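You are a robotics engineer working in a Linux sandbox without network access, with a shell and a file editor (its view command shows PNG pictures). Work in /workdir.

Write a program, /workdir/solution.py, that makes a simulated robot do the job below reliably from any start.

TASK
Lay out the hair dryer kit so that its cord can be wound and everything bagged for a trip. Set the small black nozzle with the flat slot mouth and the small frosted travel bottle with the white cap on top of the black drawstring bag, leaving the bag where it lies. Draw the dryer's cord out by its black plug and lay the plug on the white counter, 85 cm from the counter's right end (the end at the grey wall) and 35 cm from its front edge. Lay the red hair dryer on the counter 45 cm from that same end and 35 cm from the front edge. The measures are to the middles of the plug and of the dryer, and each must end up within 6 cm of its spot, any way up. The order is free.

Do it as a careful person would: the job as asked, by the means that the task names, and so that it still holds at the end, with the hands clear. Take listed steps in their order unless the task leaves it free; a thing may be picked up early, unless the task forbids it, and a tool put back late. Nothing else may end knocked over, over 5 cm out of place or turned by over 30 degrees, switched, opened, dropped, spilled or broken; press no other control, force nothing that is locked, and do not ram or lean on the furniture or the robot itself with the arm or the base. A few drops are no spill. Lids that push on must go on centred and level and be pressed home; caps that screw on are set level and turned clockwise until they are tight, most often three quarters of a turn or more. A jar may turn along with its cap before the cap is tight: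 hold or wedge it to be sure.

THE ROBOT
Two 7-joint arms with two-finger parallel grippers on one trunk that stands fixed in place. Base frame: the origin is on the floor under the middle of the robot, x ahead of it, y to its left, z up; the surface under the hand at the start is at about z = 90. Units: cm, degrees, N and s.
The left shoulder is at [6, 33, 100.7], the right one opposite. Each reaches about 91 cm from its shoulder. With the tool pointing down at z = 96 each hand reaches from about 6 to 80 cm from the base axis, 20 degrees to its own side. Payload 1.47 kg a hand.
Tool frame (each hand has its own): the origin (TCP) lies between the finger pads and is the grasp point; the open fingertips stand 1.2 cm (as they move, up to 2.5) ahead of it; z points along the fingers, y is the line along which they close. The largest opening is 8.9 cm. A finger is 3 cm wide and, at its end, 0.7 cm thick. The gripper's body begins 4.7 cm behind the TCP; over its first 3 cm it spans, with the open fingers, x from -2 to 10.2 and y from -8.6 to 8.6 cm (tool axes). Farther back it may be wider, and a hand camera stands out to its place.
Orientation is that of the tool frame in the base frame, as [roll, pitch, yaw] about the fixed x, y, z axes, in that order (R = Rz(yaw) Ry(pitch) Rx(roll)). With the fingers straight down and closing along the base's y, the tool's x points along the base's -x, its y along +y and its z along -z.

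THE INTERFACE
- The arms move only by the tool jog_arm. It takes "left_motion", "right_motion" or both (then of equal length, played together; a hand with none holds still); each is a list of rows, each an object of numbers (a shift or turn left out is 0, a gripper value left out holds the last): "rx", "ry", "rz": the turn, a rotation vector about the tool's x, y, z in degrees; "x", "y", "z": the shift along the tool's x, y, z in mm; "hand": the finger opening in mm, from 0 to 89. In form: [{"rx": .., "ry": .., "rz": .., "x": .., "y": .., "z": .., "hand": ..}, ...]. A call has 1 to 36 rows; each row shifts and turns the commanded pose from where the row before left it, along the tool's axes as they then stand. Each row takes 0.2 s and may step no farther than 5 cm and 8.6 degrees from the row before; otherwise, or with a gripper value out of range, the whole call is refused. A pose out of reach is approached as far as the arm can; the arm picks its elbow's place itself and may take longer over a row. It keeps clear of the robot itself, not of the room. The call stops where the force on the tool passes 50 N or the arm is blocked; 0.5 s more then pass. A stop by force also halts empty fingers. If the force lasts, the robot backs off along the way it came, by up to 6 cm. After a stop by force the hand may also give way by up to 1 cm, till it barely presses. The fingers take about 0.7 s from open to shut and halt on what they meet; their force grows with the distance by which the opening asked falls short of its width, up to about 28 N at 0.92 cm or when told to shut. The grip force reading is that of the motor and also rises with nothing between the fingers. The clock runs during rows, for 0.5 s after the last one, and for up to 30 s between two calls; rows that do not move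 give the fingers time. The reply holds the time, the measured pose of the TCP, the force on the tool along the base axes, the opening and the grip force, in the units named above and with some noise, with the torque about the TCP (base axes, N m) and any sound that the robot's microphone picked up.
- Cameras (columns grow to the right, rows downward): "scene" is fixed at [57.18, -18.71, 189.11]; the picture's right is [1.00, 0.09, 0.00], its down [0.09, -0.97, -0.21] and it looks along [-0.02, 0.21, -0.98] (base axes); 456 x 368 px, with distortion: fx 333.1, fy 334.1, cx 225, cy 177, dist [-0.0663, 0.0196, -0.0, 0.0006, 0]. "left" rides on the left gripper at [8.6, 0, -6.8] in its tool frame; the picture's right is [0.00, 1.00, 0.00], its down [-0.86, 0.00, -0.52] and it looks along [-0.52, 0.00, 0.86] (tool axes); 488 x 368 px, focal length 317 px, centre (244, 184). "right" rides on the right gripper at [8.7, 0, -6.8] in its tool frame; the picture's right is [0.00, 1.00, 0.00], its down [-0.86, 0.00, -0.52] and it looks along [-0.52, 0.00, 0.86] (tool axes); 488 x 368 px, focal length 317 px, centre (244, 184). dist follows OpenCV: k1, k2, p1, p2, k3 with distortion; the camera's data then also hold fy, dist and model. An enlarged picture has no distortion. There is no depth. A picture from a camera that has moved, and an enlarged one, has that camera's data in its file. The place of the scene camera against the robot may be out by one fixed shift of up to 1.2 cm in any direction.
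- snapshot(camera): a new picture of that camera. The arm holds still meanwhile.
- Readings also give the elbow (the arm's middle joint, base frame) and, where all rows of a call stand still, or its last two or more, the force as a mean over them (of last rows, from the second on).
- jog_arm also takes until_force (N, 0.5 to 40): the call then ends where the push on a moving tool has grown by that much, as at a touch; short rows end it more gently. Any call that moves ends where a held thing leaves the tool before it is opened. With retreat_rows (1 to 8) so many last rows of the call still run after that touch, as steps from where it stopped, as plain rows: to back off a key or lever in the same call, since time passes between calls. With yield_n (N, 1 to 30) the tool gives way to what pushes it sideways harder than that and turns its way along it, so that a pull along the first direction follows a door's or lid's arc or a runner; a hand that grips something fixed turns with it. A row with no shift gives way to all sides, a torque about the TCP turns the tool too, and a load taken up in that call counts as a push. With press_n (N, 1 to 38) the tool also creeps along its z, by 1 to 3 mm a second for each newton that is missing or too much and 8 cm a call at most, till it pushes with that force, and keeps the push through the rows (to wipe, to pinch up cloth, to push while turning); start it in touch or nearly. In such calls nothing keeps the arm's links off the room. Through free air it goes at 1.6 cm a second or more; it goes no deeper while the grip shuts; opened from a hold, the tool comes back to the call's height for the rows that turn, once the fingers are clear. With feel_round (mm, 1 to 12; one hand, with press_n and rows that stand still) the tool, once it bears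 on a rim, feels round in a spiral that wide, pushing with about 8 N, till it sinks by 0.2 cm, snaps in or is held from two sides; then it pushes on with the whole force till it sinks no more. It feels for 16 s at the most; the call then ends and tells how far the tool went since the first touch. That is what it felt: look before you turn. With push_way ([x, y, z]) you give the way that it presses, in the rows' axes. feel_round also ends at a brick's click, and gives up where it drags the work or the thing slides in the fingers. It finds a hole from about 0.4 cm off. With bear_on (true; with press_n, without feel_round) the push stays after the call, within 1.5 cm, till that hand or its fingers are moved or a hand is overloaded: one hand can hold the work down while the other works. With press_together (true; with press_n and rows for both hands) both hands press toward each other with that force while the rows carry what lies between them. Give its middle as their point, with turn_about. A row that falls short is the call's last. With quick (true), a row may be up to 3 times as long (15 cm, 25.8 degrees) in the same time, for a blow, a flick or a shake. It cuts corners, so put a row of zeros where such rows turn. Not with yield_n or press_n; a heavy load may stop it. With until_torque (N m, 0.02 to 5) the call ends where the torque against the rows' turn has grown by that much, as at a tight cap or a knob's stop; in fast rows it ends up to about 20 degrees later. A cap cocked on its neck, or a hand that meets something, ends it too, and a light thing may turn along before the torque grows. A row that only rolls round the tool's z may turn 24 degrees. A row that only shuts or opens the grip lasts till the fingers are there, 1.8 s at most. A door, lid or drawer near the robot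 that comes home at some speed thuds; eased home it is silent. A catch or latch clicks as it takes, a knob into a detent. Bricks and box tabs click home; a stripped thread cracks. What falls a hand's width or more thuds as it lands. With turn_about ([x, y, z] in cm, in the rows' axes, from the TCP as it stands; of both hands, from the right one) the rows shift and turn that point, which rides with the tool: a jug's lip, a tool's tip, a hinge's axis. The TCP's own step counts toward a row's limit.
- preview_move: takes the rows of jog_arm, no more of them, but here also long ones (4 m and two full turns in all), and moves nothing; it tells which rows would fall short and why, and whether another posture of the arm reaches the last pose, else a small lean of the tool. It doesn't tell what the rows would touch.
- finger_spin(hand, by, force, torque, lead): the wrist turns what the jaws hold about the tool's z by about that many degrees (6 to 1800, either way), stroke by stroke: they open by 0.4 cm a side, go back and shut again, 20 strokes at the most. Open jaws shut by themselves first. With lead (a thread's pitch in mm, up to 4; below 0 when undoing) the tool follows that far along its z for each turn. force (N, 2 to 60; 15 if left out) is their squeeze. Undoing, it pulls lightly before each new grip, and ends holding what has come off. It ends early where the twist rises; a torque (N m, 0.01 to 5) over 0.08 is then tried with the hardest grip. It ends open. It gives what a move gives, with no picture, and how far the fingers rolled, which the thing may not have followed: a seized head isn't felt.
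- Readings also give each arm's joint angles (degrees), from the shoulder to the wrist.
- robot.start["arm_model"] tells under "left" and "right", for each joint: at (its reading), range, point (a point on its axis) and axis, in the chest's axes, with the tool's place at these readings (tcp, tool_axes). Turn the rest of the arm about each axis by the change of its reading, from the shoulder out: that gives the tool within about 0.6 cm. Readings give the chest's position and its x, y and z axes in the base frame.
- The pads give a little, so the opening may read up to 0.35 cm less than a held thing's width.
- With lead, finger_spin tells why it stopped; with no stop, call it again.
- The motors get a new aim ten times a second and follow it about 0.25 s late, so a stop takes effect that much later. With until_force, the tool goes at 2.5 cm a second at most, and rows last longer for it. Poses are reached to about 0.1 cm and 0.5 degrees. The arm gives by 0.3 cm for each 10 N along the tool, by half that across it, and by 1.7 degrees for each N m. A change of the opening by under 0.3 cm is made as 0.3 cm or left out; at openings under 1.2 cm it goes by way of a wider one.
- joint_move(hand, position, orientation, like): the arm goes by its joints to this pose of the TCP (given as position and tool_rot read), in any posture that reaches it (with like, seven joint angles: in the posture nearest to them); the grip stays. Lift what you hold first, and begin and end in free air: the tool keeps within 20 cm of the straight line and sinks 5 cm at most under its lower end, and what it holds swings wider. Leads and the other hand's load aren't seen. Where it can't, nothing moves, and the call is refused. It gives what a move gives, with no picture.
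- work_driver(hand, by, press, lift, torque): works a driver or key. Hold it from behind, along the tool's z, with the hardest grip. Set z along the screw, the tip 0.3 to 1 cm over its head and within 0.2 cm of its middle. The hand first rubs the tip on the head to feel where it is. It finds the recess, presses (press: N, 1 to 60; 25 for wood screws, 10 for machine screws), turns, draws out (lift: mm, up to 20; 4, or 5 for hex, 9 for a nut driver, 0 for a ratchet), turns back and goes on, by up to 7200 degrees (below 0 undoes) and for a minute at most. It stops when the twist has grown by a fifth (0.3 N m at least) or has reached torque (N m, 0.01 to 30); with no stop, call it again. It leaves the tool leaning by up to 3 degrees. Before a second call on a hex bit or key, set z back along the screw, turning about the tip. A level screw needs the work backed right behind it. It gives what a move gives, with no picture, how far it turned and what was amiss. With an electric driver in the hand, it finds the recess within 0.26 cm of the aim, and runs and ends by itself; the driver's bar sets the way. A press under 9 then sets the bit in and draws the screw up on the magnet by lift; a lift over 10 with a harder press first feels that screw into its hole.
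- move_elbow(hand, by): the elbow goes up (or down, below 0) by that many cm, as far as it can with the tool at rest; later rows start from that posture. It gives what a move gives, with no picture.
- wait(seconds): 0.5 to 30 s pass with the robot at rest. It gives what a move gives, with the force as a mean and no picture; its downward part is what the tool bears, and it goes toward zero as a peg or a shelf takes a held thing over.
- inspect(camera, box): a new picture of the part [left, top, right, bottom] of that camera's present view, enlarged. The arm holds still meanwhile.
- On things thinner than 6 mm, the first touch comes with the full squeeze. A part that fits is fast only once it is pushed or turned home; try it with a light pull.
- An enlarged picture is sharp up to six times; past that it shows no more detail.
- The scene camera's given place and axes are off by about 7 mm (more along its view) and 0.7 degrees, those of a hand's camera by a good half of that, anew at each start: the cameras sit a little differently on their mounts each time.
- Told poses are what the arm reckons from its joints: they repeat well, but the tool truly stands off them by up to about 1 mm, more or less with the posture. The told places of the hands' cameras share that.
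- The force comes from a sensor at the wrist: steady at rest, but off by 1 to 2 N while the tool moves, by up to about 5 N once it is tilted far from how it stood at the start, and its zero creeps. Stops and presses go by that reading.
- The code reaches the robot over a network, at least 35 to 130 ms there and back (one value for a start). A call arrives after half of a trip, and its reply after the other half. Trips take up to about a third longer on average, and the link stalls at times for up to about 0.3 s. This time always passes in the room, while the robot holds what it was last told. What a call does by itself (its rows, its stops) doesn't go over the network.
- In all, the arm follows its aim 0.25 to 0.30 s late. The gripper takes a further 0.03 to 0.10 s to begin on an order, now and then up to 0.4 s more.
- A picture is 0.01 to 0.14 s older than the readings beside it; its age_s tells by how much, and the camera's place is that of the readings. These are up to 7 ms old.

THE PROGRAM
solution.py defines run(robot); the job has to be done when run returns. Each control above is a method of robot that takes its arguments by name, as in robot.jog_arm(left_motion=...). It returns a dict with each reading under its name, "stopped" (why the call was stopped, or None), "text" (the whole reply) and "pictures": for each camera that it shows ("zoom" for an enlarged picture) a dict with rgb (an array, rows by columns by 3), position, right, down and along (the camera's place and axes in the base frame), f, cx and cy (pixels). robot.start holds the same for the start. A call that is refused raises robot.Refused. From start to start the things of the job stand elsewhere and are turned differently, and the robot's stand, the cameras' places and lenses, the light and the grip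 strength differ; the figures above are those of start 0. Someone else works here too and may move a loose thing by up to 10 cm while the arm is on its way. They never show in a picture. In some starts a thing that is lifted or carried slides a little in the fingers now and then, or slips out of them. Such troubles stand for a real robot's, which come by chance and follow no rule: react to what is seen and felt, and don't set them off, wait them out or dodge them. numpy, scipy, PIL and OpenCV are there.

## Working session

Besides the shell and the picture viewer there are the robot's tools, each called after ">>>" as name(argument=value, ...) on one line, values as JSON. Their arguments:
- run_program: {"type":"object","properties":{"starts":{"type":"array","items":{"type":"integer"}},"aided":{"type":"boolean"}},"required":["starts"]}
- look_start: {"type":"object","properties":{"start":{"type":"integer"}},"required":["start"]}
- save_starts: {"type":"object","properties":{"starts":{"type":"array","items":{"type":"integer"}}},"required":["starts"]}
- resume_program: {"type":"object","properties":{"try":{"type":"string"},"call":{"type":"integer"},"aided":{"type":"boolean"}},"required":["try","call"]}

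Start 0 reads:
time_s: 0.0
left_position: [36.49, 14.17, 124.96]
left_tool_rot: [-180.0, 0.0, 180.0]
left_contact_force: [0.0, 0.0, 0.0]
left_ft_torque: [0.0, 0.0, 0.0]
left_opening: 8.88
left_finger_force: 0.0
left_joint angles: [47.1, -12.8, -11.9, 82.1, -2.8, 110.4, -145.5]
left_elbow: [5.81, 34.8, 130.4]
right_position: [30.56, -9.34, 124.62]
right_tool_rot: [180.0, -0.1, -180.0]
right_contact_force: [0.0, 0.0, 0.0]
right_ft_torque: [0.0, 0.0, 0.0]
right_opening: 8.88
right_finger_force: 0.0
right_joint angles: [40.2, -15.9, 2.7, 85.9, 0.8, 110.1, -137.0]
right_elbow: [3.62, -34.71, 130.31]
chest position: [0.01, 0.01, 100.69]
chest axes: [[1.0, -0.0002, 0.0], [0.0002, 1.0, 0.0], [0.0, 0.0, 1.0]]
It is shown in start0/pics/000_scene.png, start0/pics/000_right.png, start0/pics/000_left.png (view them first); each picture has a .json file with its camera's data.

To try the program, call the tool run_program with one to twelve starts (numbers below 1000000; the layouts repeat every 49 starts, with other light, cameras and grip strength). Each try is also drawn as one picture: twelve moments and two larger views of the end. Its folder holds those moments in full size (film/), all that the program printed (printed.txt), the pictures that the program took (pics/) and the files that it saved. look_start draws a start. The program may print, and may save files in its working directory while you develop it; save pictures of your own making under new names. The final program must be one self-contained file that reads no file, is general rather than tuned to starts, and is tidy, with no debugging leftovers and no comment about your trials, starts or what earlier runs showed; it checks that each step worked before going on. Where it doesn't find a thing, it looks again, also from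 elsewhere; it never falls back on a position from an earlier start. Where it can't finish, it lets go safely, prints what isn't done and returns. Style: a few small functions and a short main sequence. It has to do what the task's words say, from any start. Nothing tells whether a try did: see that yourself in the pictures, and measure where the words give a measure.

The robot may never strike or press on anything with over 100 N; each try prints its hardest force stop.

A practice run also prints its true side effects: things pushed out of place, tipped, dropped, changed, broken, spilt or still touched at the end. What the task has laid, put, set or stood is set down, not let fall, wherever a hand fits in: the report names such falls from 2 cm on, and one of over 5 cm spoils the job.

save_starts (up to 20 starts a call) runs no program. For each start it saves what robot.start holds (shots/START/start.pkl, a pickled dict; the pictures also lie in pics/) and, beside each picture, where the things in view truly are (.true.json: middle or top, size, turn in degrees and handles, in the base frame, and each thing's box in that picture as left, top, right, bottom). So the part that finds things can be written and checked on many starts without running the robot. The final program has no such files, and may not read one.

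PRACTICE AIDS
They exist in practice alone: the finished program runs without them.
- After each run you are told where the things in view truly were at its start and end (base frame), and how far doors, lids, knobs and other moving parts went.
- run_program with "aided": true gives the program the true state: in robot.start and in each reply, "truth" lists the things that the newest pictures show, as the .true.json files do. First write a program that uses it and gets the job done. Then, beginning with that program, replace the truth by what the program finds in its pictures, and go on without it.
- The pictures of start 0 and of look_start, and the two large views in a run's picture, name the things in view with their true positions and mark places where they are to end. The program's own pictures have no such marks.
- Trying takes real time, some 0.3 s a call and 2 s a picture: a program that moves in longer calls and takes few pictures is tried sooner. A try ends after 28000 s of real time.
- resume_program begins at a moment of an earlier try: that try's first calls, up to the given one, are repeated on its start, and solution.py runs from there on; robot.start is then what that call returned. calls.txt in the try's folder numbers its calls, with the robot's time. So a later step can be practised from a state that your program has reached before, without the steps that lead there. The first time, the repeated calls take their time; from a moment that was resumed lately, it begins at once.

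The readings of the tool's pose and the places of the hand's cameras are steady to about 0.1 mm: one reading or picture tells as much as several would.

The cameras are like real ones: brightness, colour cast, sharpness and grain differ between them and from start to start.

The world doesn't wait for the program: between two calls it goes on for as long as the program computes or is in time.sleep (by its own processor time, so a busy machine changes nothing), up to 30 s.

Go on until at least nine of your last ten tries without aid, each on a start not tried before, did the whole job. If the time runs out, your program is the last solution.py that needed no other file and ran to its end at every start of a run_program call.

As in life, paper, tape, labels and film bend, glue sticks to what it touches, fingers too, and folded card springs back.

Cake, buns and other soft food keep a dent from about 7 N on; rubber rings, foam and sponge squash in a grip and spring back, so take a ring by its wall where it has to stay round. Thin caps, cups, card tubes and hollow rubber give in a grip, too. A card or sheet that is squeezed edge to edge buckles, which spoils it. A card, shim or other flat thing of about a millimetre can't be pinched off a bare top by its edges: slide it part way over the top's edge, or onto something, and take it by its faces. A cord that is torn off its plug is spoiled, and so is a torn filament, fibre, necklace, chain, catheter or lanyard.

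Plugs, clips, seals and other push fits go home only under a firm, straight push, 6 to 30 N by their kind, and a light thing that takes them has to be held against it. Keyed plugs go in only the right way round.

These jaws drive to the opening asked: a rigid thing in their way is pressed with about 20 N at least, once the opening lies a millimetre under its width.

```bash
cd /workdir; ls -laR . | head -50; for f in start0/pics/*.json; do echo $f; cat $f; echo; done; nproc; python3 -V; python3 -c "import cv2, scipy, numpy; print(cv2.__version__, scipy.__version__, numpy.__version__)"; pip list 2>/dev/null
```

```text
.:
total 16
drwxr-xr-x  4 agent agent 4096 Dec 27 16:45 .
drwxr-xr-x 22 root  root  4096 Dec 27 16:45 ..
drwxr-xr-x  2 agent agent 4096 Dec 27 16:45 pics
drwxr-xr-x  3 agent agent 4096 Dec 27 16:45 start0

./pics:
total 8
drwxr-xr-x 2 agent agent 4096 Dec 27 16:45 .
drwxr-xr-x 4 agent agent 4096 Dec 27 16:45 ..

./start0:
total 12
drwxr-xr-x 3 agent agent 4096 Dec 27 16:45 .
drwxr-xr-x 4 agent agent 4096 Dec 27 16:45 ..
drwxr-xr-x 2 agent agent 4096 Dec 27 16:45 pics

./start0/pics:
total 660
drwxr-xr-x 2 agent agent   4096 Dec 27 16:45 .
drwxr-xr-x 3 agent agent   4096 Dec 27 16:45 ..
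-rw-r--r-- 1 agent agent    194 Jan  1  1970 000_left.json
-rw-r--r-- 1 agent agent 218925 Jan  1  1970 000_left.png
-rw-r--r-- 1 agent agent    193 Jan  1  1970 000_right.json
-rw-r--r-- 1 agent agent 215204 Jan  1  1970 000_right.png
-rw-r--r-- 1 agent agent    272 Jan  1  1970 000_scene.json
-rw-r--r-- 1 agent agent 215591 Jan  1  1970 000_scene.png
start0/pics/000_left.json
{"position": [27.84, 14.25, 131.67], "right": [0.0006, 1.0, -0.0003], "down": [0.8567, -0.0003, 0.5158], "along": [0.5158, -0.0005, -0.8567], "f": 316.7, "cx": 244.0, "cy": 184.0, "age_s": 0.04}
start0/pics/000_right.json
{"position": [22.0, -9.37, 131.51], "right": [0.0002, 1.0, 0.0001], "down": [0.8577, -0.0002, 0.5142], "along": [0.5142, -0.0001, -0.8577], "f": 316.7, "cx": 244.0, "cy": 184.0, "age_s": 0.047}
start0/pics/000_scene.json
{"position": [57.18, -18.71, 189.11], "right": [0.9962, 0.0876, 0.0], "down": [0.0857, -0.9736, -0.2117], "along": [-0.0186, 0.2109, -0.9773], "f": 333.1, "cx": 225.0, "cy": 177.0, "fy": 334.1, "dist": [-0.0663, 0.0196, -0.0, 0.0006, 0], "model": "radial", "age_s": 0.056}
2
Python 3.13.15
4.12.0 1.16.1 2.3.5
```

View /workdir/start0/pics/000_scene.png

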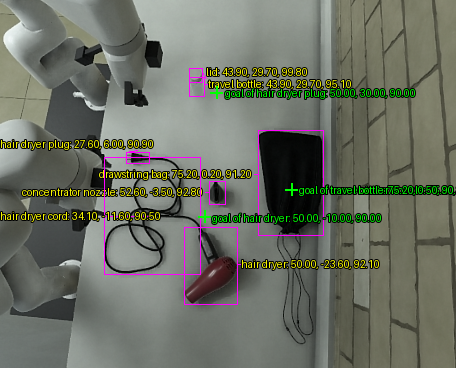

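View /workdir/start0/pics/000_right.png

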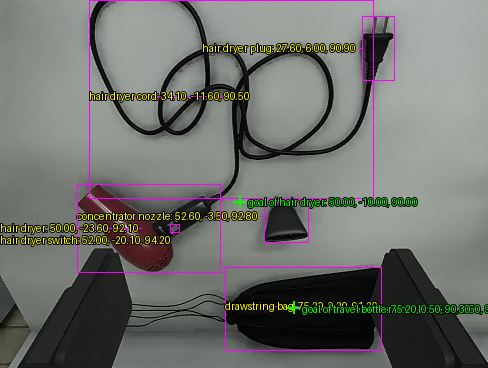

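View /workdir/start0/pics/000_left.png

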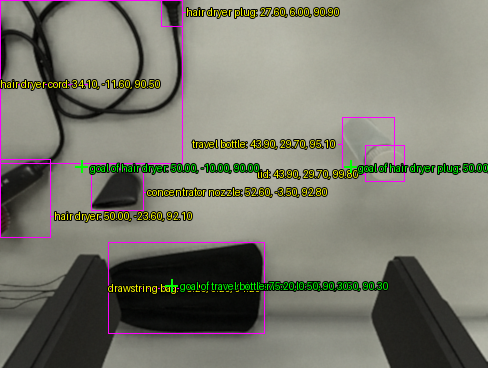

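>>> save_starts(starts=[0,1,2,3,4,5,6,7,8,9,10,11,12,13,14,15,16,17,18,19])

```text
shots/0: start.pkl, pics/000_scene.true.json, pics/000_right.true.json, pics/000_left.true.json
shots/1: start.pkl, pics/000_scene.true.json, pics/000_right.true.json, pics/000_left.true.json
shots/2: start.pkl, pics/000_scene.true.json, pics/000_right.true.json, pics/000_left.true.json
shots/3: start.pkl, pics/000_scene.true.json, pics/000_right.true.json, pics/000_left.true.json
shots/4: start.pkl, pics/000_scene.true.json, pics/000_right.true.json, pics/000_left.true.json
shots/5: start.pkl, pics/000_scene.true.json, pics/000_right.true.json, pics/000_left.true.json
shots/6: start.pkl, pics/000_scene.true.json, pics/000_right.true.json, pics/000_left.true.json
shots/7: start.pkl, pics/000_scene.true.json, pics/000_right.true.json, pics/000_left.true.json
shots/8: start.pkl, pics/000_scene.true.json, pics/000_right.true.json, pics/000_left.true.json
shots/9: start.pkl, pics/000_scene.true.json, pics/000_right.true.json, pics/000_left.true.json
shots/10: start.pkl, pics/000_scene.true.json, pics/000_right.true.json, pics/000_left.true.json
shots/11: start.pkl, pics/000_scene.true.json, pics/000_right.true.json, pics/000_left.true.json
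shots/12: start.pkl, pics/000_scene.true.json, pics/000_right.true.json, pics/000_left.true.json
shots/13: start.pkl, pics/000_scene.true.json, pics/000_right.true.json, pics/000_left.true.json
shots/14: start.pkl, pics/000_scene.true.json, pics/000_right.true.json, pics/000_left.true.json
shots/15: start.pkl, pics/000_scene.true.json, pics/000_right.true.json, pics/000_left.true.json
shots/16: start.pkl, pics/000_scene.true.json, pics/000_right.true.json, pics/000_left.true.json
shots/17: start.pkl, pics/000_scene.true.json, pics/000_right.true.json, pics/000_left.true.json
shots/18: start.pkl, pics/000_scene.true.json, pics/000_right.true.json, pics/000_left.true.json
shots/19: start.pkl, pics/000_scene.true.json, pics/000_right.true.json, pics/000_left.true.json
```

```bash
cd /workdir; ls shots/0 shots/0/pics; cat shots/0/pics/000_scene.true.json; echo; cat shots/1/pics/000_scene.true.json; echo; python3 -c "
import pickle
d=pickle.load(open('shots/0/start.pkl','rb'))
for k,v in d.items():
    if k=='pictures':
        for c,p in v.items(): print(c,{a:(b.shape if a=='rgb' else b) for a,b in p.items()})
    else: print(k,repr(v))
"
```

```text
shots/0:
pics
start.pkl

shots/0/pics:
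000_left.json
000_left.png
000_left.true.json
000_right.json
000_right.png
000_right.true.json
000_scene.json
000_scene.png
000_scene.true.json
{"time_s": 0.0, "things": [{"name": "concentrator nozzle", "centre": [52.6, -3.5, 92.8], "size": [6.4, 4.8, 5.6], "yaw": 98.0, "tilt": 0, "foot_top_z": [90.0, 95.6], "box": [209, 181, 225, 204]}, {"name": "drawstring bag", "centre": [75.2, 0.2, 91.2], "corners": [[80.8, -8.3, 92.7], [82.4, 17.4, 90.4], [63.8, 16.1, 90.1], [71.9, -12.8, 91.2]], "top_z": 94.6, "own_corners": [[63.8, 16.1, 90.1], [72.9, -11.5, 91.5], [75.8, -12.0, 92.0], [82.2, 15.0, 94.6]], "lies_open": 0.58, "box": [258, 130, 323, 235]}, {"name": "travel bottle", "centre": [43.9, 29.7, 95.1], "size": [4.2, 4.2, 10.3], "yaw": -49.0, "tilt": 0, "foot_top_z": [90.0, 100.3], "box": [189, 77, 204, 96]}, {"name": "hair dryer plug", "centre": [27.6, 6.0, 90.9], "size": [3.4, 1.8, 6.9], "yaw": 92.0, "tilt": 93, "foot_top_z": [89.8, 91.9], "box": [126, 152, 149, 163]}, {"name": "white counter", "top": [49.0, 11.0, 90.0], "size": [124.0, 62.0], "yaw": -90.0}, {"name": "hair dryer", "centre": [50.0, -23.6, 92.1], "size": [17.4, 7.2, 16.2], "yaw": 130.0, "tilt": 98, "foot_top_z": [85.5, 98.7], "box": [184, 227, 237, 304]}, {"name": "lid", "centre": [43.9, 29.7, 99.8], "size": [3.7, 3.7, 1.6], "yaw": -49.0, "tilt": 0, "foot_top_z": [99.0, 100.6], "box": [189, 68, 202, 82]}, {"name": "hair dryer cord", "centre": [34.1, -11.6, 90.5], "corners": [[48.5, -13.6, 90.9], [31.0, 6.1, 90.7], [22.3, -24.9, 90.3], [36.0, -25.8, 90.3]], "top_z": 91.0, "box": [104, 157, 200, 274]}, {"name": "hair dryer switch", "centre": [52.0, -20.1, 94.2], "handles": [[52.0, -20.1, 94.3]], "moves": "slides", "axis": [-0.48, 0.86, -0.2], "now": 0.0, "shut_open": [0.0, 2.2]}]}
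{"time_s": 0.0, "things": [{"name": "concentrator nozzle", "centre": [40.8, 13.4, 92.8], "size": [6.4, 4.8, 5.6], "yaw": -81.0, "tilt": 0, "foot_top_z": [90.0, 95.6], "box": [189, 118, 205, 142]}, {"name": "drawstring bag", "centre": [75.2, 0.2, 91.2], "corners": [[80.8, -8.3, 92.7], [82.4, 17.4, 90.4], [63.8, 16.1, 90.1], [71.9, -12.8, 91.2]], "top_z": 94.6, "own_corners": [[63.8, 16.1, 90.1], [72.9, -11.4, 91.5], [75.8, -11.9, 92.0], [82.2, 15.0, 94.6]], "lies_open": 0.58, "box": [270, 133, 333, 234]}, {"name": "travel bottle", "centre": [28.1, 13.9, 95.1], "size": [4.2, 4.2, 10.3], "yaw": 140.0, "tilt": 0, "foot_top_z": [90.0, 100.3], "box": [147, 114, 165, 134]}, {"name": "hair dryer plug", "centre": [27.6, 6.0, 90.9], "size": [3.4, 1.8, 6.9], "yaw": 92.0, "tilt": 93, "foot_top_z": [89.8, 91.9], "box": [140, 144, 163, 155]}, {"name": "white counter", "top": [49.0, 11.0, 90.0], "size": [124.0, 62.0], "yaw": -90.0}, {"name": "hair dryer", "centre": [50.0, -23.6, 92.1], "size": [17.4, 7.2, 16.2], "yaw": 130.0, "tilt": 98, "foot_top_z": [85.5, 98.7], "box": [189, 221, 243, 296]}, {"name": "lid", "centre": [28.1, 13.9, 99.8], "size": [3.7, 3.7, 1.6], "yaw": 140.0, "tilt": 0, "foot_top_z": [99.0, 100.6], "box": [145, 108, 159, 121]}, {"name": "hair dryer cord", "centre": [34.1, -11.6, 90.5], "corners": [[48.5, -13.6, 90.9], [31.0, 6.1, 90.7], [22.3, -24.9, 90.3], [36.0, -25.8, 90.3]], "top_z": 91.0, "box": [112, 151, 209, 262]}, {"name": "hair dryer switch", "centre": [52.0, -20.1, 94.2], "handles": [[52.0, -20.1, 94.3]], "moves": "slides", "axis": [-0.48, 0.86, -0.2], "now": 0.0, "shut_open": [0.0, 2.2]}]}
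stopped None
text 'time_s: 0.0\nleft_position: [36.49, 14.17, 124.96]\nleft_tool_rot: [-180.0, 0.0, 180.0]\nleft_contact_force: [0.0, 0.0, 0.0]\nleft_ft_torque: [0.0, 0.0, 0.0]\nleft_opening: 8.88\nleft_finger_force: 0.0\nleft_joint angles: [47.1, -12.8, -11.9, 82.1, -2.8, 110.4, -145.5]\nleft_elbow: [5.81, 34.8, 130.4]\nright_position: [30.56, -9.34, 124.62]\nright_tool_rot: [180.0, -0.1, -180.0]\nright_contact_force: [0.0, 0.0, 0.0]\nright_ft_torque: [0.0, 0.0, 0.0]\nright_opening: 8.88\nright_finger_force: 0.0\nright_joint angles: [40.2, -15.9, 2.7, 85.9, 0.8, 110.1, -137.0]\nright_elbow: [3.62, -34.71, 130.31]\nchest position: [0.01, 0.01, 100.69]\nchest axes: [[1.0, -0.0002, 0.0], [0.0002, 1.0, 0.0], [0.0, 0.0, 1.0]]'
time_s 0.0
left_position [36.49, 14.17, 124.96]
left_tool_rot [-180.0, 0.0, 180.0]
left_contact_force [0.0, 0.0, 0.0]
left_ft_torque [0.0, 0.0, 0.0]
left_opening 8.88
left_finger_force 0.0
left_joint angles [47.1, -12.8, -11.9, 82.1, -2.8, 110.4, -145.5]
left_elbow [5.81, 34.8, 130.4]
right_position [30.56, -9.34, 124.62]
right_tool_rot [180.0, -0.1, -180.0]
right_contact_force [0.0, 0.0, 0.0]
right_ft_torque [0.0, 0.0, 0.0]
right_opening 8.88
right_finger_force 0.0
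right_joint angles [40.2, -15.9, 2.7, 85.9, 0.8, 110.1, -137.0]
right_elbow [3.62, -34.71, 130.31]
chest position [0.01, 0.01, 100.69]
chest axes [[1.0, -0.0002, 0.0], [0.0002, 1.0, 0.0], [0.0, 0.0, 1.0]]
scene {'position': array([ 57.18, -18.71, 189.11]), 'right': array([0.9962, 0.0876, 0.    ]), 'down': array([ 0.0857, -0.9736, -0.2117]), 'along': array([-0.0186,  0.2109, -0.9773]), 'f': 333.1, 'cx': 225.0, 'cy': 177.0, 'fy': 334.1, 'dist': array([-0.0663,  0.0196, -0.    ,  0.0006,  0.    ]), 'model': 'radial', 'age_s': 0.056, 'rgb': (368, 456, 3)}
right {'position': array([ 22.  ,  -9.37, 131.51]), 'right': array([2.e-04, 1.e+00, 1.e-04]), 'down': array([ 8.577e-01, -2.000e-04,  5.142e-01]), 'along': array([ 5.142e-01, -1.000e-04, -8.577e-01]), 'f': 316.7, 'cx': 244.0, 'cy': 184.0, 'age_s': 0.047, 'rgb': (368, 488, 3)}
left {'position': array([ 27.84,  14.25, 131.67]), 'right': array([ 6.e-04,  1.e+00, -3.e-04]), 'down': array([ 8.567e-01, -3.000e-04,  5.158e-01]), 'along': array([ 5.158e-01, -5.000e-04, -8.567e-01]), 'f': 316.7, 'cx': 244.0, 'cy': 184.0, 'age_s': 0.04, 'rgb': (368, 488, 3)}
arm_model {'left': {'at': [47.07, -12.78, -11.9, 82.07, -2.76, 110.43, -145.51], 'range': [[-175.0, 175.0], [-116.0, 118.0], [-175.0, 175.0], [-3.0, 181.0], [-175.0, 175.0], [-95.0, 178.0], [-175.0, 175.0]], 'point': [[6.0, 33.0, 0.0], [6.0, 33.0, 0.0], [1.59, 37.75, 28.57], [5.79, 34.81, 29.71], [30.24, 18.49, 48.92], [30.24, 18.49, 48.92], [36.5, 14.18, 39.22]], 'axis': [[0.0, 0.0, -1.0], [0.7322, 0.6811, 0.0], [0.1507, -0.162, -0.9752], [0.5794, 0.8137, -0.0456], [-0.7725, 0.5305, -0.349], [0.5663, 0.8242, -0.0006], [0.0005, 0.0004, 1.0]], 'slides': [False, False, False, False, False, False, False], 'tcp': [36.49, 14.17, 24.24], 'tool_axes': [[-1.0, 0.0, 0.0005], [0.0, 1.0, -0.0004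], [-0.0005, -0.0004, -1.0]]}, 'right': {'at': [40.2, -15.89, 2.66, 85.85, 0.85, 110.12, -136.97], 'range': [[-175.0, 175.0], [-116.0, 118.0], [-175.0, 175.0], [-3.0, 181.0], [-175.0, 175.0], [-95.0, 178.0], [-175.0, 175.0]], 'point': [[6.0, -33.0, 0.0], [6.0, -33.0, 0.0], [-0.13, -38.18, 28.18], [3.57, -34.74, 29.62], [25.08, -14.51, 48.62], [25.08, -14.51, 48.62], [30.62, -9.32, 38.91]], 'axis': [[0.0, 0.0, 1.0], [-0.6454, 0.7638, 0.0], [-0.2091, -0.1767, 0.9618], [-0.6789, 0.7341, -0.0127], [0.6869, 0.6411, 0.3423], [-0.6827, 0.7307, 0.0012], [-0.0021, -0.0003, -1.0]], 'slides': [False, False, False, False, False, False, False], 'tcp': [30.58, -9.33, 23.93], 'tool_axes': [[-1.0, -0.0004, 0.0021], [-0.0004, 1.0, -0.0003], [-0.0021, -0.0003, -1.0]]}}
```

>>> save_starts(starts=[20,21,22,23,24,25,26,27,28,29,30,31,32,33,34,35,36,37,38,39])

```text
shots/20: start.pkl, pics/000_scene.true.json, pics/000_right.true.json, pics/000_left.true.json
shots/21: start.pkl, pics/000_scene.true.json, pics/000_right.true.json, pics/000_left.true.json
shots/22: start.pkl, pics/000_scene.true.json, pics/000_right.true.json, pics/000_left.true.json
shots/23: start.pkl, pics/000_scene.true.json, pics/000_right.true.json, pics/000_left.true.json
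shots/24: start.pkl, pics/000_scene.true.json, pics/000_right.true.json, pics/000_left.true.json
shots/25: start.pkl, pics/000_scene.true.json, pics/000_right.true.json, pics/000_left.true.json
shots/26: start.pkl, pics/000_scene.true.json, pics/000_right.true.json, pics/000_left.true.json
shots/27: start.pkl, pics/000_scene.true.json, pics/000_right.true.json, pics/000_left.true.json
shots/28: start.pkl, pics/000_scene.true.json, pics/000_right.true.json, pics/000_left.true.json
shots/29: start.pkl, pics/000_scene.true.json, pics/000_right.true.json, pics/000_left.true.json
shots/30: start.pkl, pics/000_scene.true.json, pics/000_right.true.json, pics/000_left.true.json
shots/31: start.pkl, pics/000_scene.true.json, pics/000_right.true.json, pics/000_left.true.json
shots/32: start.pkl, pics/000_scene.true.json, pics/000_right.true.json, pics/000_left.true.json
shots/33: start.pkl, pics/000_scene.true.json, pics/000_right.true.json, pics/000_left.true.json
shots/34: start.pkl, pics/000_scene.true.json, pics/000_right.true.json, pics/000_left.true.json
shots/35: start.pkl, pics/000_scene.true.json, pics/000_right.true.json, pics/000_left.true.json
shots/36: start.pkl, pics/000_scene.true.json, pics/000_right.true.json, pics/000_left.true.json
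shots/37: start.pkl, pics/000_scene.true.json, pics/000_right.true.json, pics/000_left.true.json
shots/38: start.pkl, pics/000_scene.true.json, pics/000_right.true.json, pics/000_left.true.json
shots/39: start.pkl, pics/000_scene.true.json, pics/000_right.true.json, pics/000_left.true.json
```

```bash
cd /workdir; cat > summ.py <<'E'
import json,pickle,sys,os
for s in sorted(map(int,os.listdir('shots'))):
    T={}
    for c in ['left','right','scene']:
        for t in json.load(open(f'shots/{s}/pics/000_{c}.true.json'))['things']: T[t['name']]=t
    d=pickle.load(open(f'shots/{s}/start.pkl','rb'))
    f=lambda n:(T[n]['centre'],T[n].get('yaw'),T[n].get('tilt')) if n in T else None
    print(s,'noz',f('concentrator nozzle'),'bot',f('travel bottle'),'plug',f('hair dryer plug'),'dry',f('hair dryer'),'bag',T['drawstring bag']['centre'],'ctr',T['white counter']['top'],T['white counter']['size'],T['white counter']['yaw'], 'L',d['left_position'],'R',d['right_position'],'cam',d['pictures']['scene']['position'], [n for n in T if n not in ('concentrator nozzle','travel bottle','hair dryer plug','hair dryer','drawstring bag','white counter','lid','hair dryer cord','hair dryer switch')])
E
python3 summ.py
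cat > sheet.py <<'E'
import sys,pickle,numpy as np,cv2
cam=sys.argv[1]; ss=list(map(int,sys.argv[3:]))
ims=[]
for s in ss:
    im=pickle.load(open(f'shots/{s}/start.pkl','rb'))['pictures'][cam]['rgb'][:,:,::-1].copy()
    cv2.putText(im,str(s),(5,20),0,0.7,(0,255,255),2); ims.append(im)
while len(ims)%4: ims.append(ims[0]*0)
cv2.imwrite(sys.argv[2],np.vstack([np.hstack(ims[i:i+4]) for i in range(0,len(ims),4)]))
E
python3 sheet.py scene pics/s1.png 0 1 2 3 4 5 6 7 8 9 10 11; python3 sheet.py scene pics/s2.png 12 13 14 15 16 17 18 19 20 21 22 23
```

```text
0 noz ([52.6, -3.5, 92.8], 98.0, 0) bot ([43.9, 29.7, 95.1], -49.0, 0) plug ([27.6, 6.0, 90.9], 92.0, 93) dry ([50.0, -23.6, 92.1], 130.0, 98) bag [75.2, 0.2, 91.2] ctr [49.0, 11.0, 90.0] [124.0, 62.0] -90.0 L [36.49, 14.17, 124.96] R [30.56, -9.34, 124.62] cam [ 57.18 -18.71 189.11] []
1 noz ([40.8, 13.4, 92.8], -81.0, 0) bot ([28.1, 13.9, 95.1], 140.0, 0) plug ([27.6, 6.0, 90.9], 92.0, 93) dry ([50.0, -23.6, 92.1], 130.0, 98) bag [75.2, 0.2, 91.2] ctr [49.0, 11.0, 90.0] [124.0, 62.0] -90.0 L [36.27, 14.62, 116.36] R [30.63, -9.43, 125.77] cam [ 56.07 -25.6  186.5 ] []
2 noz ([48.1, 10.7, 92.8], 164.0, 0) bot ([33.0, 21.9, 95.1], -34.0, 0) plug ([27.6, 6.0, 90.9], 92.0, 93) dry ([50.0, -23.6, 92.1], 130.0, 98) bag [75.2, 0.2, 91.2] ctr [49.0, 11.0, 90.0] [124.0, 62.0] -90.0 L [34.28, 18.91, 121.69] R [32.71, -33.0, 121.61] cam [ 61.1  -24.45 188.02] []
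3 noz ([38.1, 14.3, 92.8], 70.0, 0) bot ([41.5, 30.3, 95.1], -70.0, 0) plug ([27.6, 1.0, 90.9], 92.0, 93) dry ([50.0, -28.6, 92.1], 130.0, 98) bag [75.2, -4.8, 91.2] ctr [49.0, 6.0, 90.0] [124.0, 62.0] -90.0 L [36.13, 15.12, 119.22] R [37.56, -10.98, 119.53] cam [ 56.4   -9.81 193.41] []
4 noz ([43.6, 17.6, 92.8], 58.0, 0) bot ([65.1, 22.9, 95.1], 44.0, 0) plug ([32.6, 6.0, 90.9], 92.0, 93) dry ([55.0, -23.6, 92.1], 130.0, 98) bag [80.2, 0.2, 91.2] ctr [54.0, 11.0, 90.0] [124.0, 62.0] -90.0 L [35.17, 17.14, 124.75] R [37.12, -12.65, 117.23] cam [ 73.03 -13.82 186.7 ] []
5 noz ([40.3, 17.0, 92.8], -150.0, 0) bot ([55.8, 30.4, 95.1], -138.0, 0) plug ([27.6, 11.0, 90.9], 92.0, 93) dry ([50.0, -18.6, 92.1], 130.0, 98) bag [75.2, 5.2, 91.2] ctr [49.0, 16.0, 90.0] [124.0, 62.0] -90.0 L [32.65, 21.64, 125.65] R [31.32, -6.92, 123.95] cam [ 65.24   8.33 187.8 ] []
6 noz ([38.9, 15.6, 92.8], -73.0, 0) bot ([55.7, -5.4, 95.1], -64.0, 0) plug ([27.6, 6.0, 90.9], 92.0, 93) dry ([50.0, -23.6, 92.1], 130.0, 98) bag [75.2, 0.2, 91.2] ctr [49.0, 11.0, 90.0] [124.0, 62.0] -90.0 L [36.38, 14.4, 115.79] R [36.13, -14.99, 126.04] cam [ 48.38   1.67 190.68] []
7 noz ([51.1, 15.7, 92.8], 133.0, 0) bot ([41.3, 12.4, 95.1], 127.0, 0) plug ([27.6, 6.0, 90.9], 92.0, 93) dry ([50.0, -23.6, 92.1], 130.0, 98) bag [75.2, 0.2, 91.2] ctr [49.0, 11.0, 90.0] [124.0, 62.0] -90.0 L [36.12, 15.3, 120.62] R [36.75, -13.45, 116.02] cam [ 67.52   0.54 190.13] []
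8 noz ([59.2, -8.0, 92.8], 167.0, 0) bot ([36.1, 5.2, 95.1], -32.0, 0) plug ([27.6, 1.0, 90.9], 92.0, 93) dry ([50.0, -28.6, 92.1], 130.0, 98) bag [75.2, -4.8, 91.2] ctr [49.0, 6.0, 90.0] [124.0, 62.0] -90.0 L [29.76, 11.88, 126.28] R [33.34, -20.53, 125.64] cam [ 59.53 -33.39 189.37] []
9 noz ([57.9, -8.3, 92.8], -48.0, 0) bot ([58.2, 6.1, 95.1], -127.0, 0) plug ([27.6, 1.0, 90.9], 92.0, 93) dry ([50.0, -28.6, 92.1], 130.0, 98) bag [75.2, -4.8, 91.2] ctr [49.0, 6.0, 90.0] [124.0, 62.0] -90.0 L [36.31, 14.7, 120.64] R [36.19, -14.87, 117.31] cam [ 58.    -2.89 193.73] []
10 noz ([57.5, 1.5, 92.8], -152.0, 0) bot ([32.0, 19.3, 95.1], 24.0, 0) plug ([27.6, 1.0, 90.9], 92.0, 93) dry ([50.0, -28.6, 92.1], 130.0, 98) bag [75.2, -4.8, 91.2] ctr [49.0, 6.0, 90.0] [124.0, 62.0] -90.0 L [36.32, 14.62, 122.77] R [32.72, -32.96, 122.82] cam [ 56.48 -14.56 193.12] []
11 noz ([49.3, 16.6, 92.8], 141.0, 0) bot ([61.4, -2.6, 95.1], 4.0, 0) plug ([27.6, 6.0, 90.9], 92.0, 93) dry ([50.0, -23.6, 92.1], 130.0, 98) bag [75.2, 0.2, 91.2] ctr [49.0, 11.0, 90.0] [124.0, 62.0] -90.0 L [36.93, 13.01, 120.01] R [35.34, -16.98, 121.57] cam [ 70.8  -17.36 189.01] []
12 noz ([51.7, 15.0, 92.8], 128.0, 0) bot ([49.8, 35.1, 95.1], -176.0, 0) plug ([27.6, 6.0, 90.9], 92.0, 93) dry ([50.0, -23.6, 92.1], 130.0, 98) bag [75.2, 0.2, 91.2] ctr [49.0, 11.0, 90.0] [124.0, 62.0] -90.0 L [35.39, 16.78, 116.45] R [37.42, -11.52, 116.28] cam [ 71.56 -24.4  185.16] []
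13 noz ([62.4, 9.7, 92.8], 157.0, 0) bot ([43.4, 26.1, 95.1], 24.0, 0) plug ([32.6, 1.0, 90.9], 92.0, 93) dry ([55.0, -28.6, 92.1], 130.0, 98) bag [80.2, -4.8, 91.2] ctr [54.0, 6.0, 90.0] [124.0, 62.0] -90.0 L [36.42, 14.32, 115.58] R [35.26, -16.96, 123.37] cam [ 76.42  13.71 186.17] ['fan wheel']
14 noz ([47.2, 22.6, 92.8], -161.0, 0) bot ([58.2, 12.7, 95.1], -76.0, 0) plug ([27.6, 6.0, 90.9], 92.0, 93) dry ([50.0, -23.6, 92.1], 130.0, 98) bag [75.2, 0.2, 91.2] ctr [49.0, 11.0, 90.0] [124.0, 62.0] -90.0 L [33.22, 20.7, 120.35] R [30.24, -10.65, 126.22] cam [ 60.28  20.7  187.18] ['fan wheel']
15 noz ([40.2, 11.3, 92.8], 92.0, 0) bot ([50.7, 13.5, 95.1], 110.0, 0) plug ([27.6, 1.0, 90.9], 92.0, 93) dry ([50.0, -28.6, 92.1], 130.0, 98) bag [75.2, -4.8, 91.2] ctr [49.0, 6.0, 90.0] [124.0, 62.0] -90.0 L [37.07, 12.65, 118.25] R [36.42, -14.18, 121.85] cam [ 59.11 -10.88 190.05] []
16 noz ([61.6, 25.6, 92.8], -178.0, 0) bot ([46.2, 36.4, 95.1], 175.0, 0) plug ([27.6, 11.0, 90.9], 92.0, 93) dry ([50.0, -18.6, 92.1], 130.0, 98) bag [75.2, 5.2, 91.2] ctr [49.0, 16.0, 90.0] [124.0, 62.0] -90.0 L [32.97, 21.17, 125.99] R [37.68, -10.59, 124.0] cam [ 58.8   -4.18 189.63] []
17 noz ([57.4, 2.9, 92.8], -123.0, 0) bot ([49.9, 39.3, 95.1], -120.0, 0) plug ([27.6, 11.0, 90.9], 92.0, 93) dry ([50.0, -18.6, 92.1], 130.0, 98) bag [75.2, 5.2, 91.2] ctr [49.0, 16.0, 90.0] [124.0, 62.0] -90.0 L [32.68, 21.58, 125.25] R [37.95, -9.6, 115.75] cam [ 63.62   0.64 190.78] []
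18 noz ([57.3, 5.3, 92.8], -135.0, 0) bot ([33.9, 25.6, 95.1], 157.0, 0) plug ([27.6, 11.0, 90.9], 92.0, 93) dry ([50.0, -18.6, 92.1], 130.0, 98) bag [75.2, 5.2, 91.2] ctr [49.0, 16.0, 90.0] [124.0, 62.0] -90.0 L [34.59, 18.4, 123.47] R [43.39, -33.09, 109.62] cam [ 63.34 -16.12 188.48] ['drawstring']
19 noz ([55.7, 2.7, 92.8], 113.0, 0) bot ([70.3, 27.8, 95.1], -65.0, 0) plug ([27.6, 6.0, 90.9], 92.0, 93) dry ([50.0, -23.6, 92.1], 130.0, 98) bag [75.2, 0.2, 91.2] ctr [49.0, 11.0, 90.0] [124.0, 62.0] -90.0 L [35.09, 17.41, 118.57] R [38.04, -9.17, 121.5] cam [ 64.94  26.57 185.1 ] []
20 noz ([59.1, 10.0, 92.8], -150.0, 0) bot ([54.4, 31.7, 95.1], -28.0, 0) plug ([32.6, 6.0, 90.9], 92.0, 93) dry ([55.0, -23.6, 92.1], 130.0, 98) bag [80.2, 0.2, 91.2] ctr [54.0, 11.0, 90.0] [124.0, 62.0] -90.0 L [33.95, 19.49, 121.95] R [30.31, -10.3, 127.37] cam [ 63.27  13.87 191.64] []
21 noz ([47.7, 30.4, 92.8], -2.0, 0) bot ([37.3, 40.5, 95.1], 13.0, 0) plug ([27.6, 11.0, 90.9], 92.0, 93) dry ([50.0, -18.6, 92.1], 130.0, 98) bag [75.2, 5.2, 91.2] ctr [49.0, 16.0, 90.0] [124.0, 62.0] -90.0 L [35.65, 29.55, 120.7] R [31.15, -7.59, 125.82] cam [ 66.04  -8.75 189.65] []
22 noz ([58.1, 4.8, 92.8], 140.0, 0) bot ([55.3, 28.6, 95.1], 73.0, 0) plug ([27.6, 1.0, 90.9], 92.0, 93) dry ([50.0, -28.6, 92.1], 130.0, 98) bag [75.2, -4.8, 91.2] ctr [49.0, 6.0, 90.0] [124.0, 62.0] -90.0 L [36.81, 13.4, 124.63] R [35.42, -16.67, 119.43] cam [ 48.72   8.74 190.62] []
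23 noz ([52.9, 1.4, 92.8], 92.0, 0) bot ([46.7, 18.0, 95.1], -12.0, 0) plug ([27.6, 11.0, 90.9], 92.0, 93) dry ([50.0, -18.6, 92.1], 130.0, 98) bag [75.2, 5.2, 91.2] ctr [49.0, 16.0, 90.0] [124.0, 62.0] -90.0 L [34.65, 18.32, 121.93] R [37.81, -10.21, 117.98] cam [ 68.08   2.75 189.22] []
24 noz ([57.8, 0.3, 92.8], 27.0, 0) bot ([52.7, 11.1, 95.1], 41.0, 0) plug ([27.6, 1.0, 90.9], 92.0, 93) dry ([50.0, -28.6, 92.1], 130.0, 98) bag [75.2, -4.8, 91.2] ctr [49.0, 6.0, 90.0] [124.0, 62.0] -90.0 L [37.67, 10.75, 117.94] R [34.45, -18.54, 115.62] cam [ 57.01 -12.99 193.4 ] []
25 noz ([64.3, 3.6, 92.8], 32.0, 0) bot ([34.4, 15.7, 95.1], 75.0, 0) plug ([32.6, 6.0, 90.9], 92.0, 93) dry ([55.0, -23.6, 92.1], 130.0, 98) bag [80.2, 0.2, 91.2] ctr [54.0, 11.0, 90.0] [124.0, 62.0] -90.0 L [36.18, 14.97, 120.38] R [36.43, -14.37, 124.04] cam [ 33.93 -14.05 189.5 ] []
26 noz ([45.8, 22.1, 92.8], 158.0, 0) bot ([51.1, 10.6, 95.1], -46.0, 0) plug ([32.6, 6.0, 90.9], 92.0, 93) dry ([55.0, -23.6, 92.1], 130.0, 98) bag [80.2, 0.2, 91.2] ctr [54.0, 11.0, 90.0] [124.0, 62.0] -90.0 L [36.41, 14.47, 123.74] R [37.09, -12.61, 120.96] cam [ 69.87 -25.73 185.77] []
27 noz ([43.8, 15.6, 92.8], -62.0, 0) bot ([52.2, 23.9, 95.1], -1.0, 0) plug ([32.6, 6.0, 90.9], 92.0, 93) dry ([55.0, -23.6, 92.1], 130.0, 98) bag [80.2, 0.2, 91.2] ctr [54.0, 11.0, 90.0] [124.0, 62.0] -90.0 L [35.43, 16.67, 117.49] R [36.0, -15.49, 126.04] cam [ 53.45  10.42 189.71] []
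28 noz ([56.9, 14.3, 92.8], -160.0, 0) bot ([34.1, 7.0, 95.1], 101.0, 0) plug ([27.6, 1.0, 90.9], 92.0, 93) dry ([50.0, -28.6, 92.1], 130.0, 98) bag [75.2, -4.8, 91.2] ctr [49.0, 6.0, 90.0] [124.0, 62.0] -90.0 L [35.62, 16.27, 123.92] R [34.53, -18.47, 124.28] cam [ 39.69 -11.09 193.08] []
29 noz ([61.8, -0.1, 92.8], -82.0, 0) bot ([37.2, 17.2, 95.1], -49.0, 0) plug ([32.6, 1.0, 90.9], 92.0, 93) dry ([55.0, -28.6, 92.1], 130.0, 98) bag [80.2, -4.8, 91.2] ctr [54.0, 6.0, 90.0] [124.0, 62.0] -90.0 L [36.38, 14.48, 121.74] R [36.97, -13.07, 115.57] cam [ 54.13 -18.25 193.09] []
30 noz ([58.3, 16.1, 92.8], 43.0, 0) bot ([42.4, 28.6, 95.1], 163.0, 0) plug ([27.6, 6.0, 90.9], 92.0, 93) dry ([50.0, -23.6, 92.1], 130.0, 98) bag [75.2, 0.2, 91.2] ctr [49.0, 11.0, 90.0] [124.0, 62.0] -90.0 L [35.62, 16.37, 118.19] R [37.93, -9.59, 119.63] cam [ 66.85  -0.61 188.84] []
31 noz ([50.9, 14.7, 92.8], 155.0, 0) bot ([41.4, 34.3, 95.1], -161.0, 0) plug ([32.6, 6.0, 90.9], 92.0, 93) dry ([55.0, -23.6, 92.1], 130.0, 98) bag [80.2, 0.2, 91.2] ctr [54.0, 11.0, 90.0] [124.0, 62.0] -90.0 L [35.59, 16.35, 119.84] R [37.41, -11.52, 123.67] cam [ 67.64  27.2  186.79] []
32 noz ([64.1, 9.4, 92.8], -18.0, 0) bot ([59.4, 20.3, 95.1], -34.0, 0) plug ([37.6, 6.0, 90.9], 92.0, 93) dry ([60.0, -23.6, 92.1], 130.0, 98) bag [85.2, 0.2, 91.2] ctr [59.0, 11.0, 90.0] [124.0, 62.0] -90.0 L [35.88, 15.75, 121.53] R [36.96, -12.97, 119.13] cam [ 70.47  29.12 185.17] []
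33 noz ([64.2, 18.3, 92.8], -175.0, 0) bot ([43.8, 32.3, 95.1], -95.0, 0) plug ([32.6, 6.0, 90.9], 92.0, 93) dry ([55.0, -23.6, 92.1], 130.0, 98) bag [80.2, 0.2, 91.2] ctr [54.0, 11.0, 90.0] [124.0, 62.0] -90.0 L [32.16, 63.35, 118.67] R [38.09, -9.44, 122.68] cam [ 69.35 124.75 181.09] ['outlet switch']
34 noz ([57.6, 6.9, 92.8], 12.0, 0) bot ([46.1, 14.6, 95.1], 118.0, 0) plug ([32.6, 6.0, 90.9], 92.0, 93) dry ([55.0, -23.6, 92.1], 130.0, 98) bag [80.2, 0.2, 91.2] ctr [54.0, 11.0, 90.0] [124.0, 62.0] -90.0 L [35.79, 15.88, 124.74] R [36.81, -13.24, 116.07] cam [ 52.45   4.79 192.33] []
35 noz ([64.6, -11.6, 92.8], -8.0, 0) bot ([69.2, 18.4, 95.1], -164.0, 0) plug ([32.6, 1.0, 90.9], 92.0, 93) dry ([55.0, -28.6, 92.1], 130.0, 98) bag [80.2, -4.8, 91.2] ctr [54.0, 6.0, 90.0] [124.0, 62.0] -90.0 L [30.02, 11.29, 126.28] R [36.16, -14.87, 119.68] cam [ 73.86 -32.11 187.84] []
36 noz ([59.0, 2.8, 92.8], 47.0, 0) bot ([46.9, 26.8, 95.1], -33.0, 0) plug ([27.6, 6.0, 90.9], 92.0, 93) dry ([50.0, -23.6, 92.1], 130.0, 98) bag [75.2, 0.2, 91.2] ctr [49.0, 11.0, 90.0] [124.0, 62.0] -90.0 L [33.23, 20.72, 122.56] R [36.87, -13.24, 115.75] cam [ 47.9   16.33 189.91] []
37 noz ([43.8, 12.7, 92.8], 100.0, 0) bot ([41.7, 28.9, 95.1], -63.0, 0) plug ([32.6, 6.0, 90.9], 92.0, 93) dry ([55.0, -23.6, 92.1], 130.0, 98) bag [80.2, 0.2, 91.2] ctr [54.0, 11.0, 90.0] [124.0, 62.0] -90.0 L [35.03, 17.55, 117.03] R [30.48, -9.83, 125.96] cam [ 56.13  10.14 190.46] []
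38 noz ([43.5, 19.6, 92.8], -59.0, 0) bot ([52.4, 19.1, 95.1], 76.0, 0) plug ([27.6, 6.0, 90.9], 92.0, 93) dry ([50.0, -23.6, 92.1], 130.0, 98) bag [75.2, 0.2, 91.2] ctr [49.0, 11.0, 90.0] [124.0, 62.0] -90.0 L [33.19, 20.75, 124.39] R [37.25, -12.1, 119.73] cam [ 31.14  16.34 186.23] []
39 noz ([53.7, -11.0, 92.8], 80.0, 0) bot ([40.2, 4.5, 95.1], -168.0, 0) plug ([27.6, 1.0, 90.9], 92.0, 93) dry ([50.0, -28.6, 92.1], 130.0, 98) bag [75.2, -4.8, 91.2] ctr [49.0, 6.0, 90.0] [124.0, 62.0] -90.0 L [36.33, 14.65, 116.01] R [33.87, -19.65, 116.54] cam [ 44.92   7.54 193.13] []
```

View /workdir/pics/s1.png

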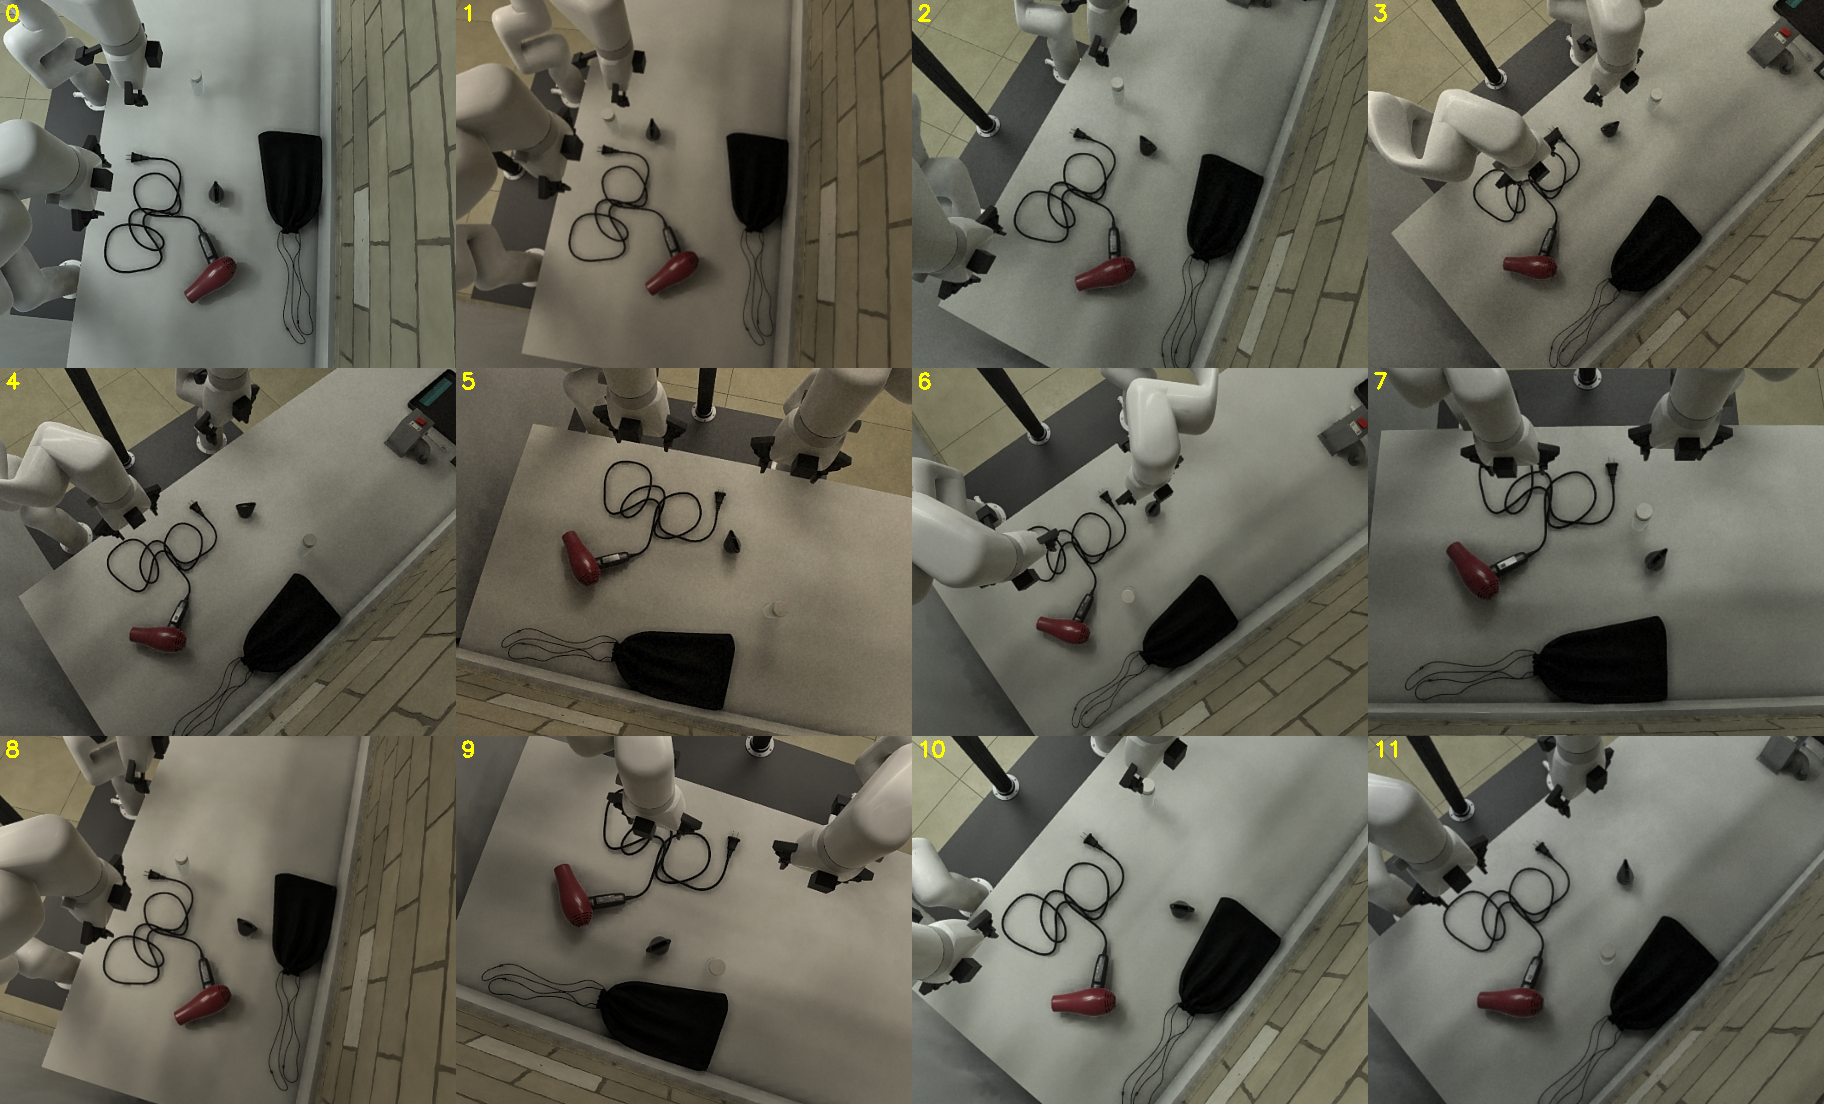

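>>> save_starts(starts=[40,41,42,43,44,45,46,47,48,49,50,82,131])

```text
shots/40: start.pkl, pics/000_scene.true.json, pics/000_right.true.json, pics/000_left.true.json
start 41: the simulator could not run this start; take another
shots/42: start.pkl, pics/000_scene.true.json, pics/000_right.true.json, pics/000_left.true.json
shots/43: start.pkl, pics/000_scene.true.json, pics/000_right.true.json, pics/000_left.true.json
shots/44: start.pkl, pics/000_scene.true.json, pics/000_right.true.json, pics/000_left.true.json
shots/45: start.pkl, pics/000_scene.true.json, pics/000_right.true.json, pics/000_left.true.json
shots/46: start.pkl, pics/000_scene.true.json, pics/000_right.true.json, pics/000_left.true.json
shots/47: start.pkl, pics/000_scene.true.json, pics/000_right.true.json, pics/000_left.true.json
shots/48: start.pkl, pics/000_scene.true.json, pics/000_right.true.json, pics/000_left.true.json
shots/49: start.pkl, pics/000_scene.true.json, pics/000_right.true.json, pics/000_left.true.json
shots/50: start.pkl, pics/000_scene.true.json, pics/000_right.true.json, pics/000_left.true.json
shots/82: start.pkl, pics/000_scene.true.json, pics/000_right.true.json, pics/000_left.true.json
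shots/131: start.pkl, pics/000_scene.true.json, pics/000_right.true.json, pics/000_left.true.json
```

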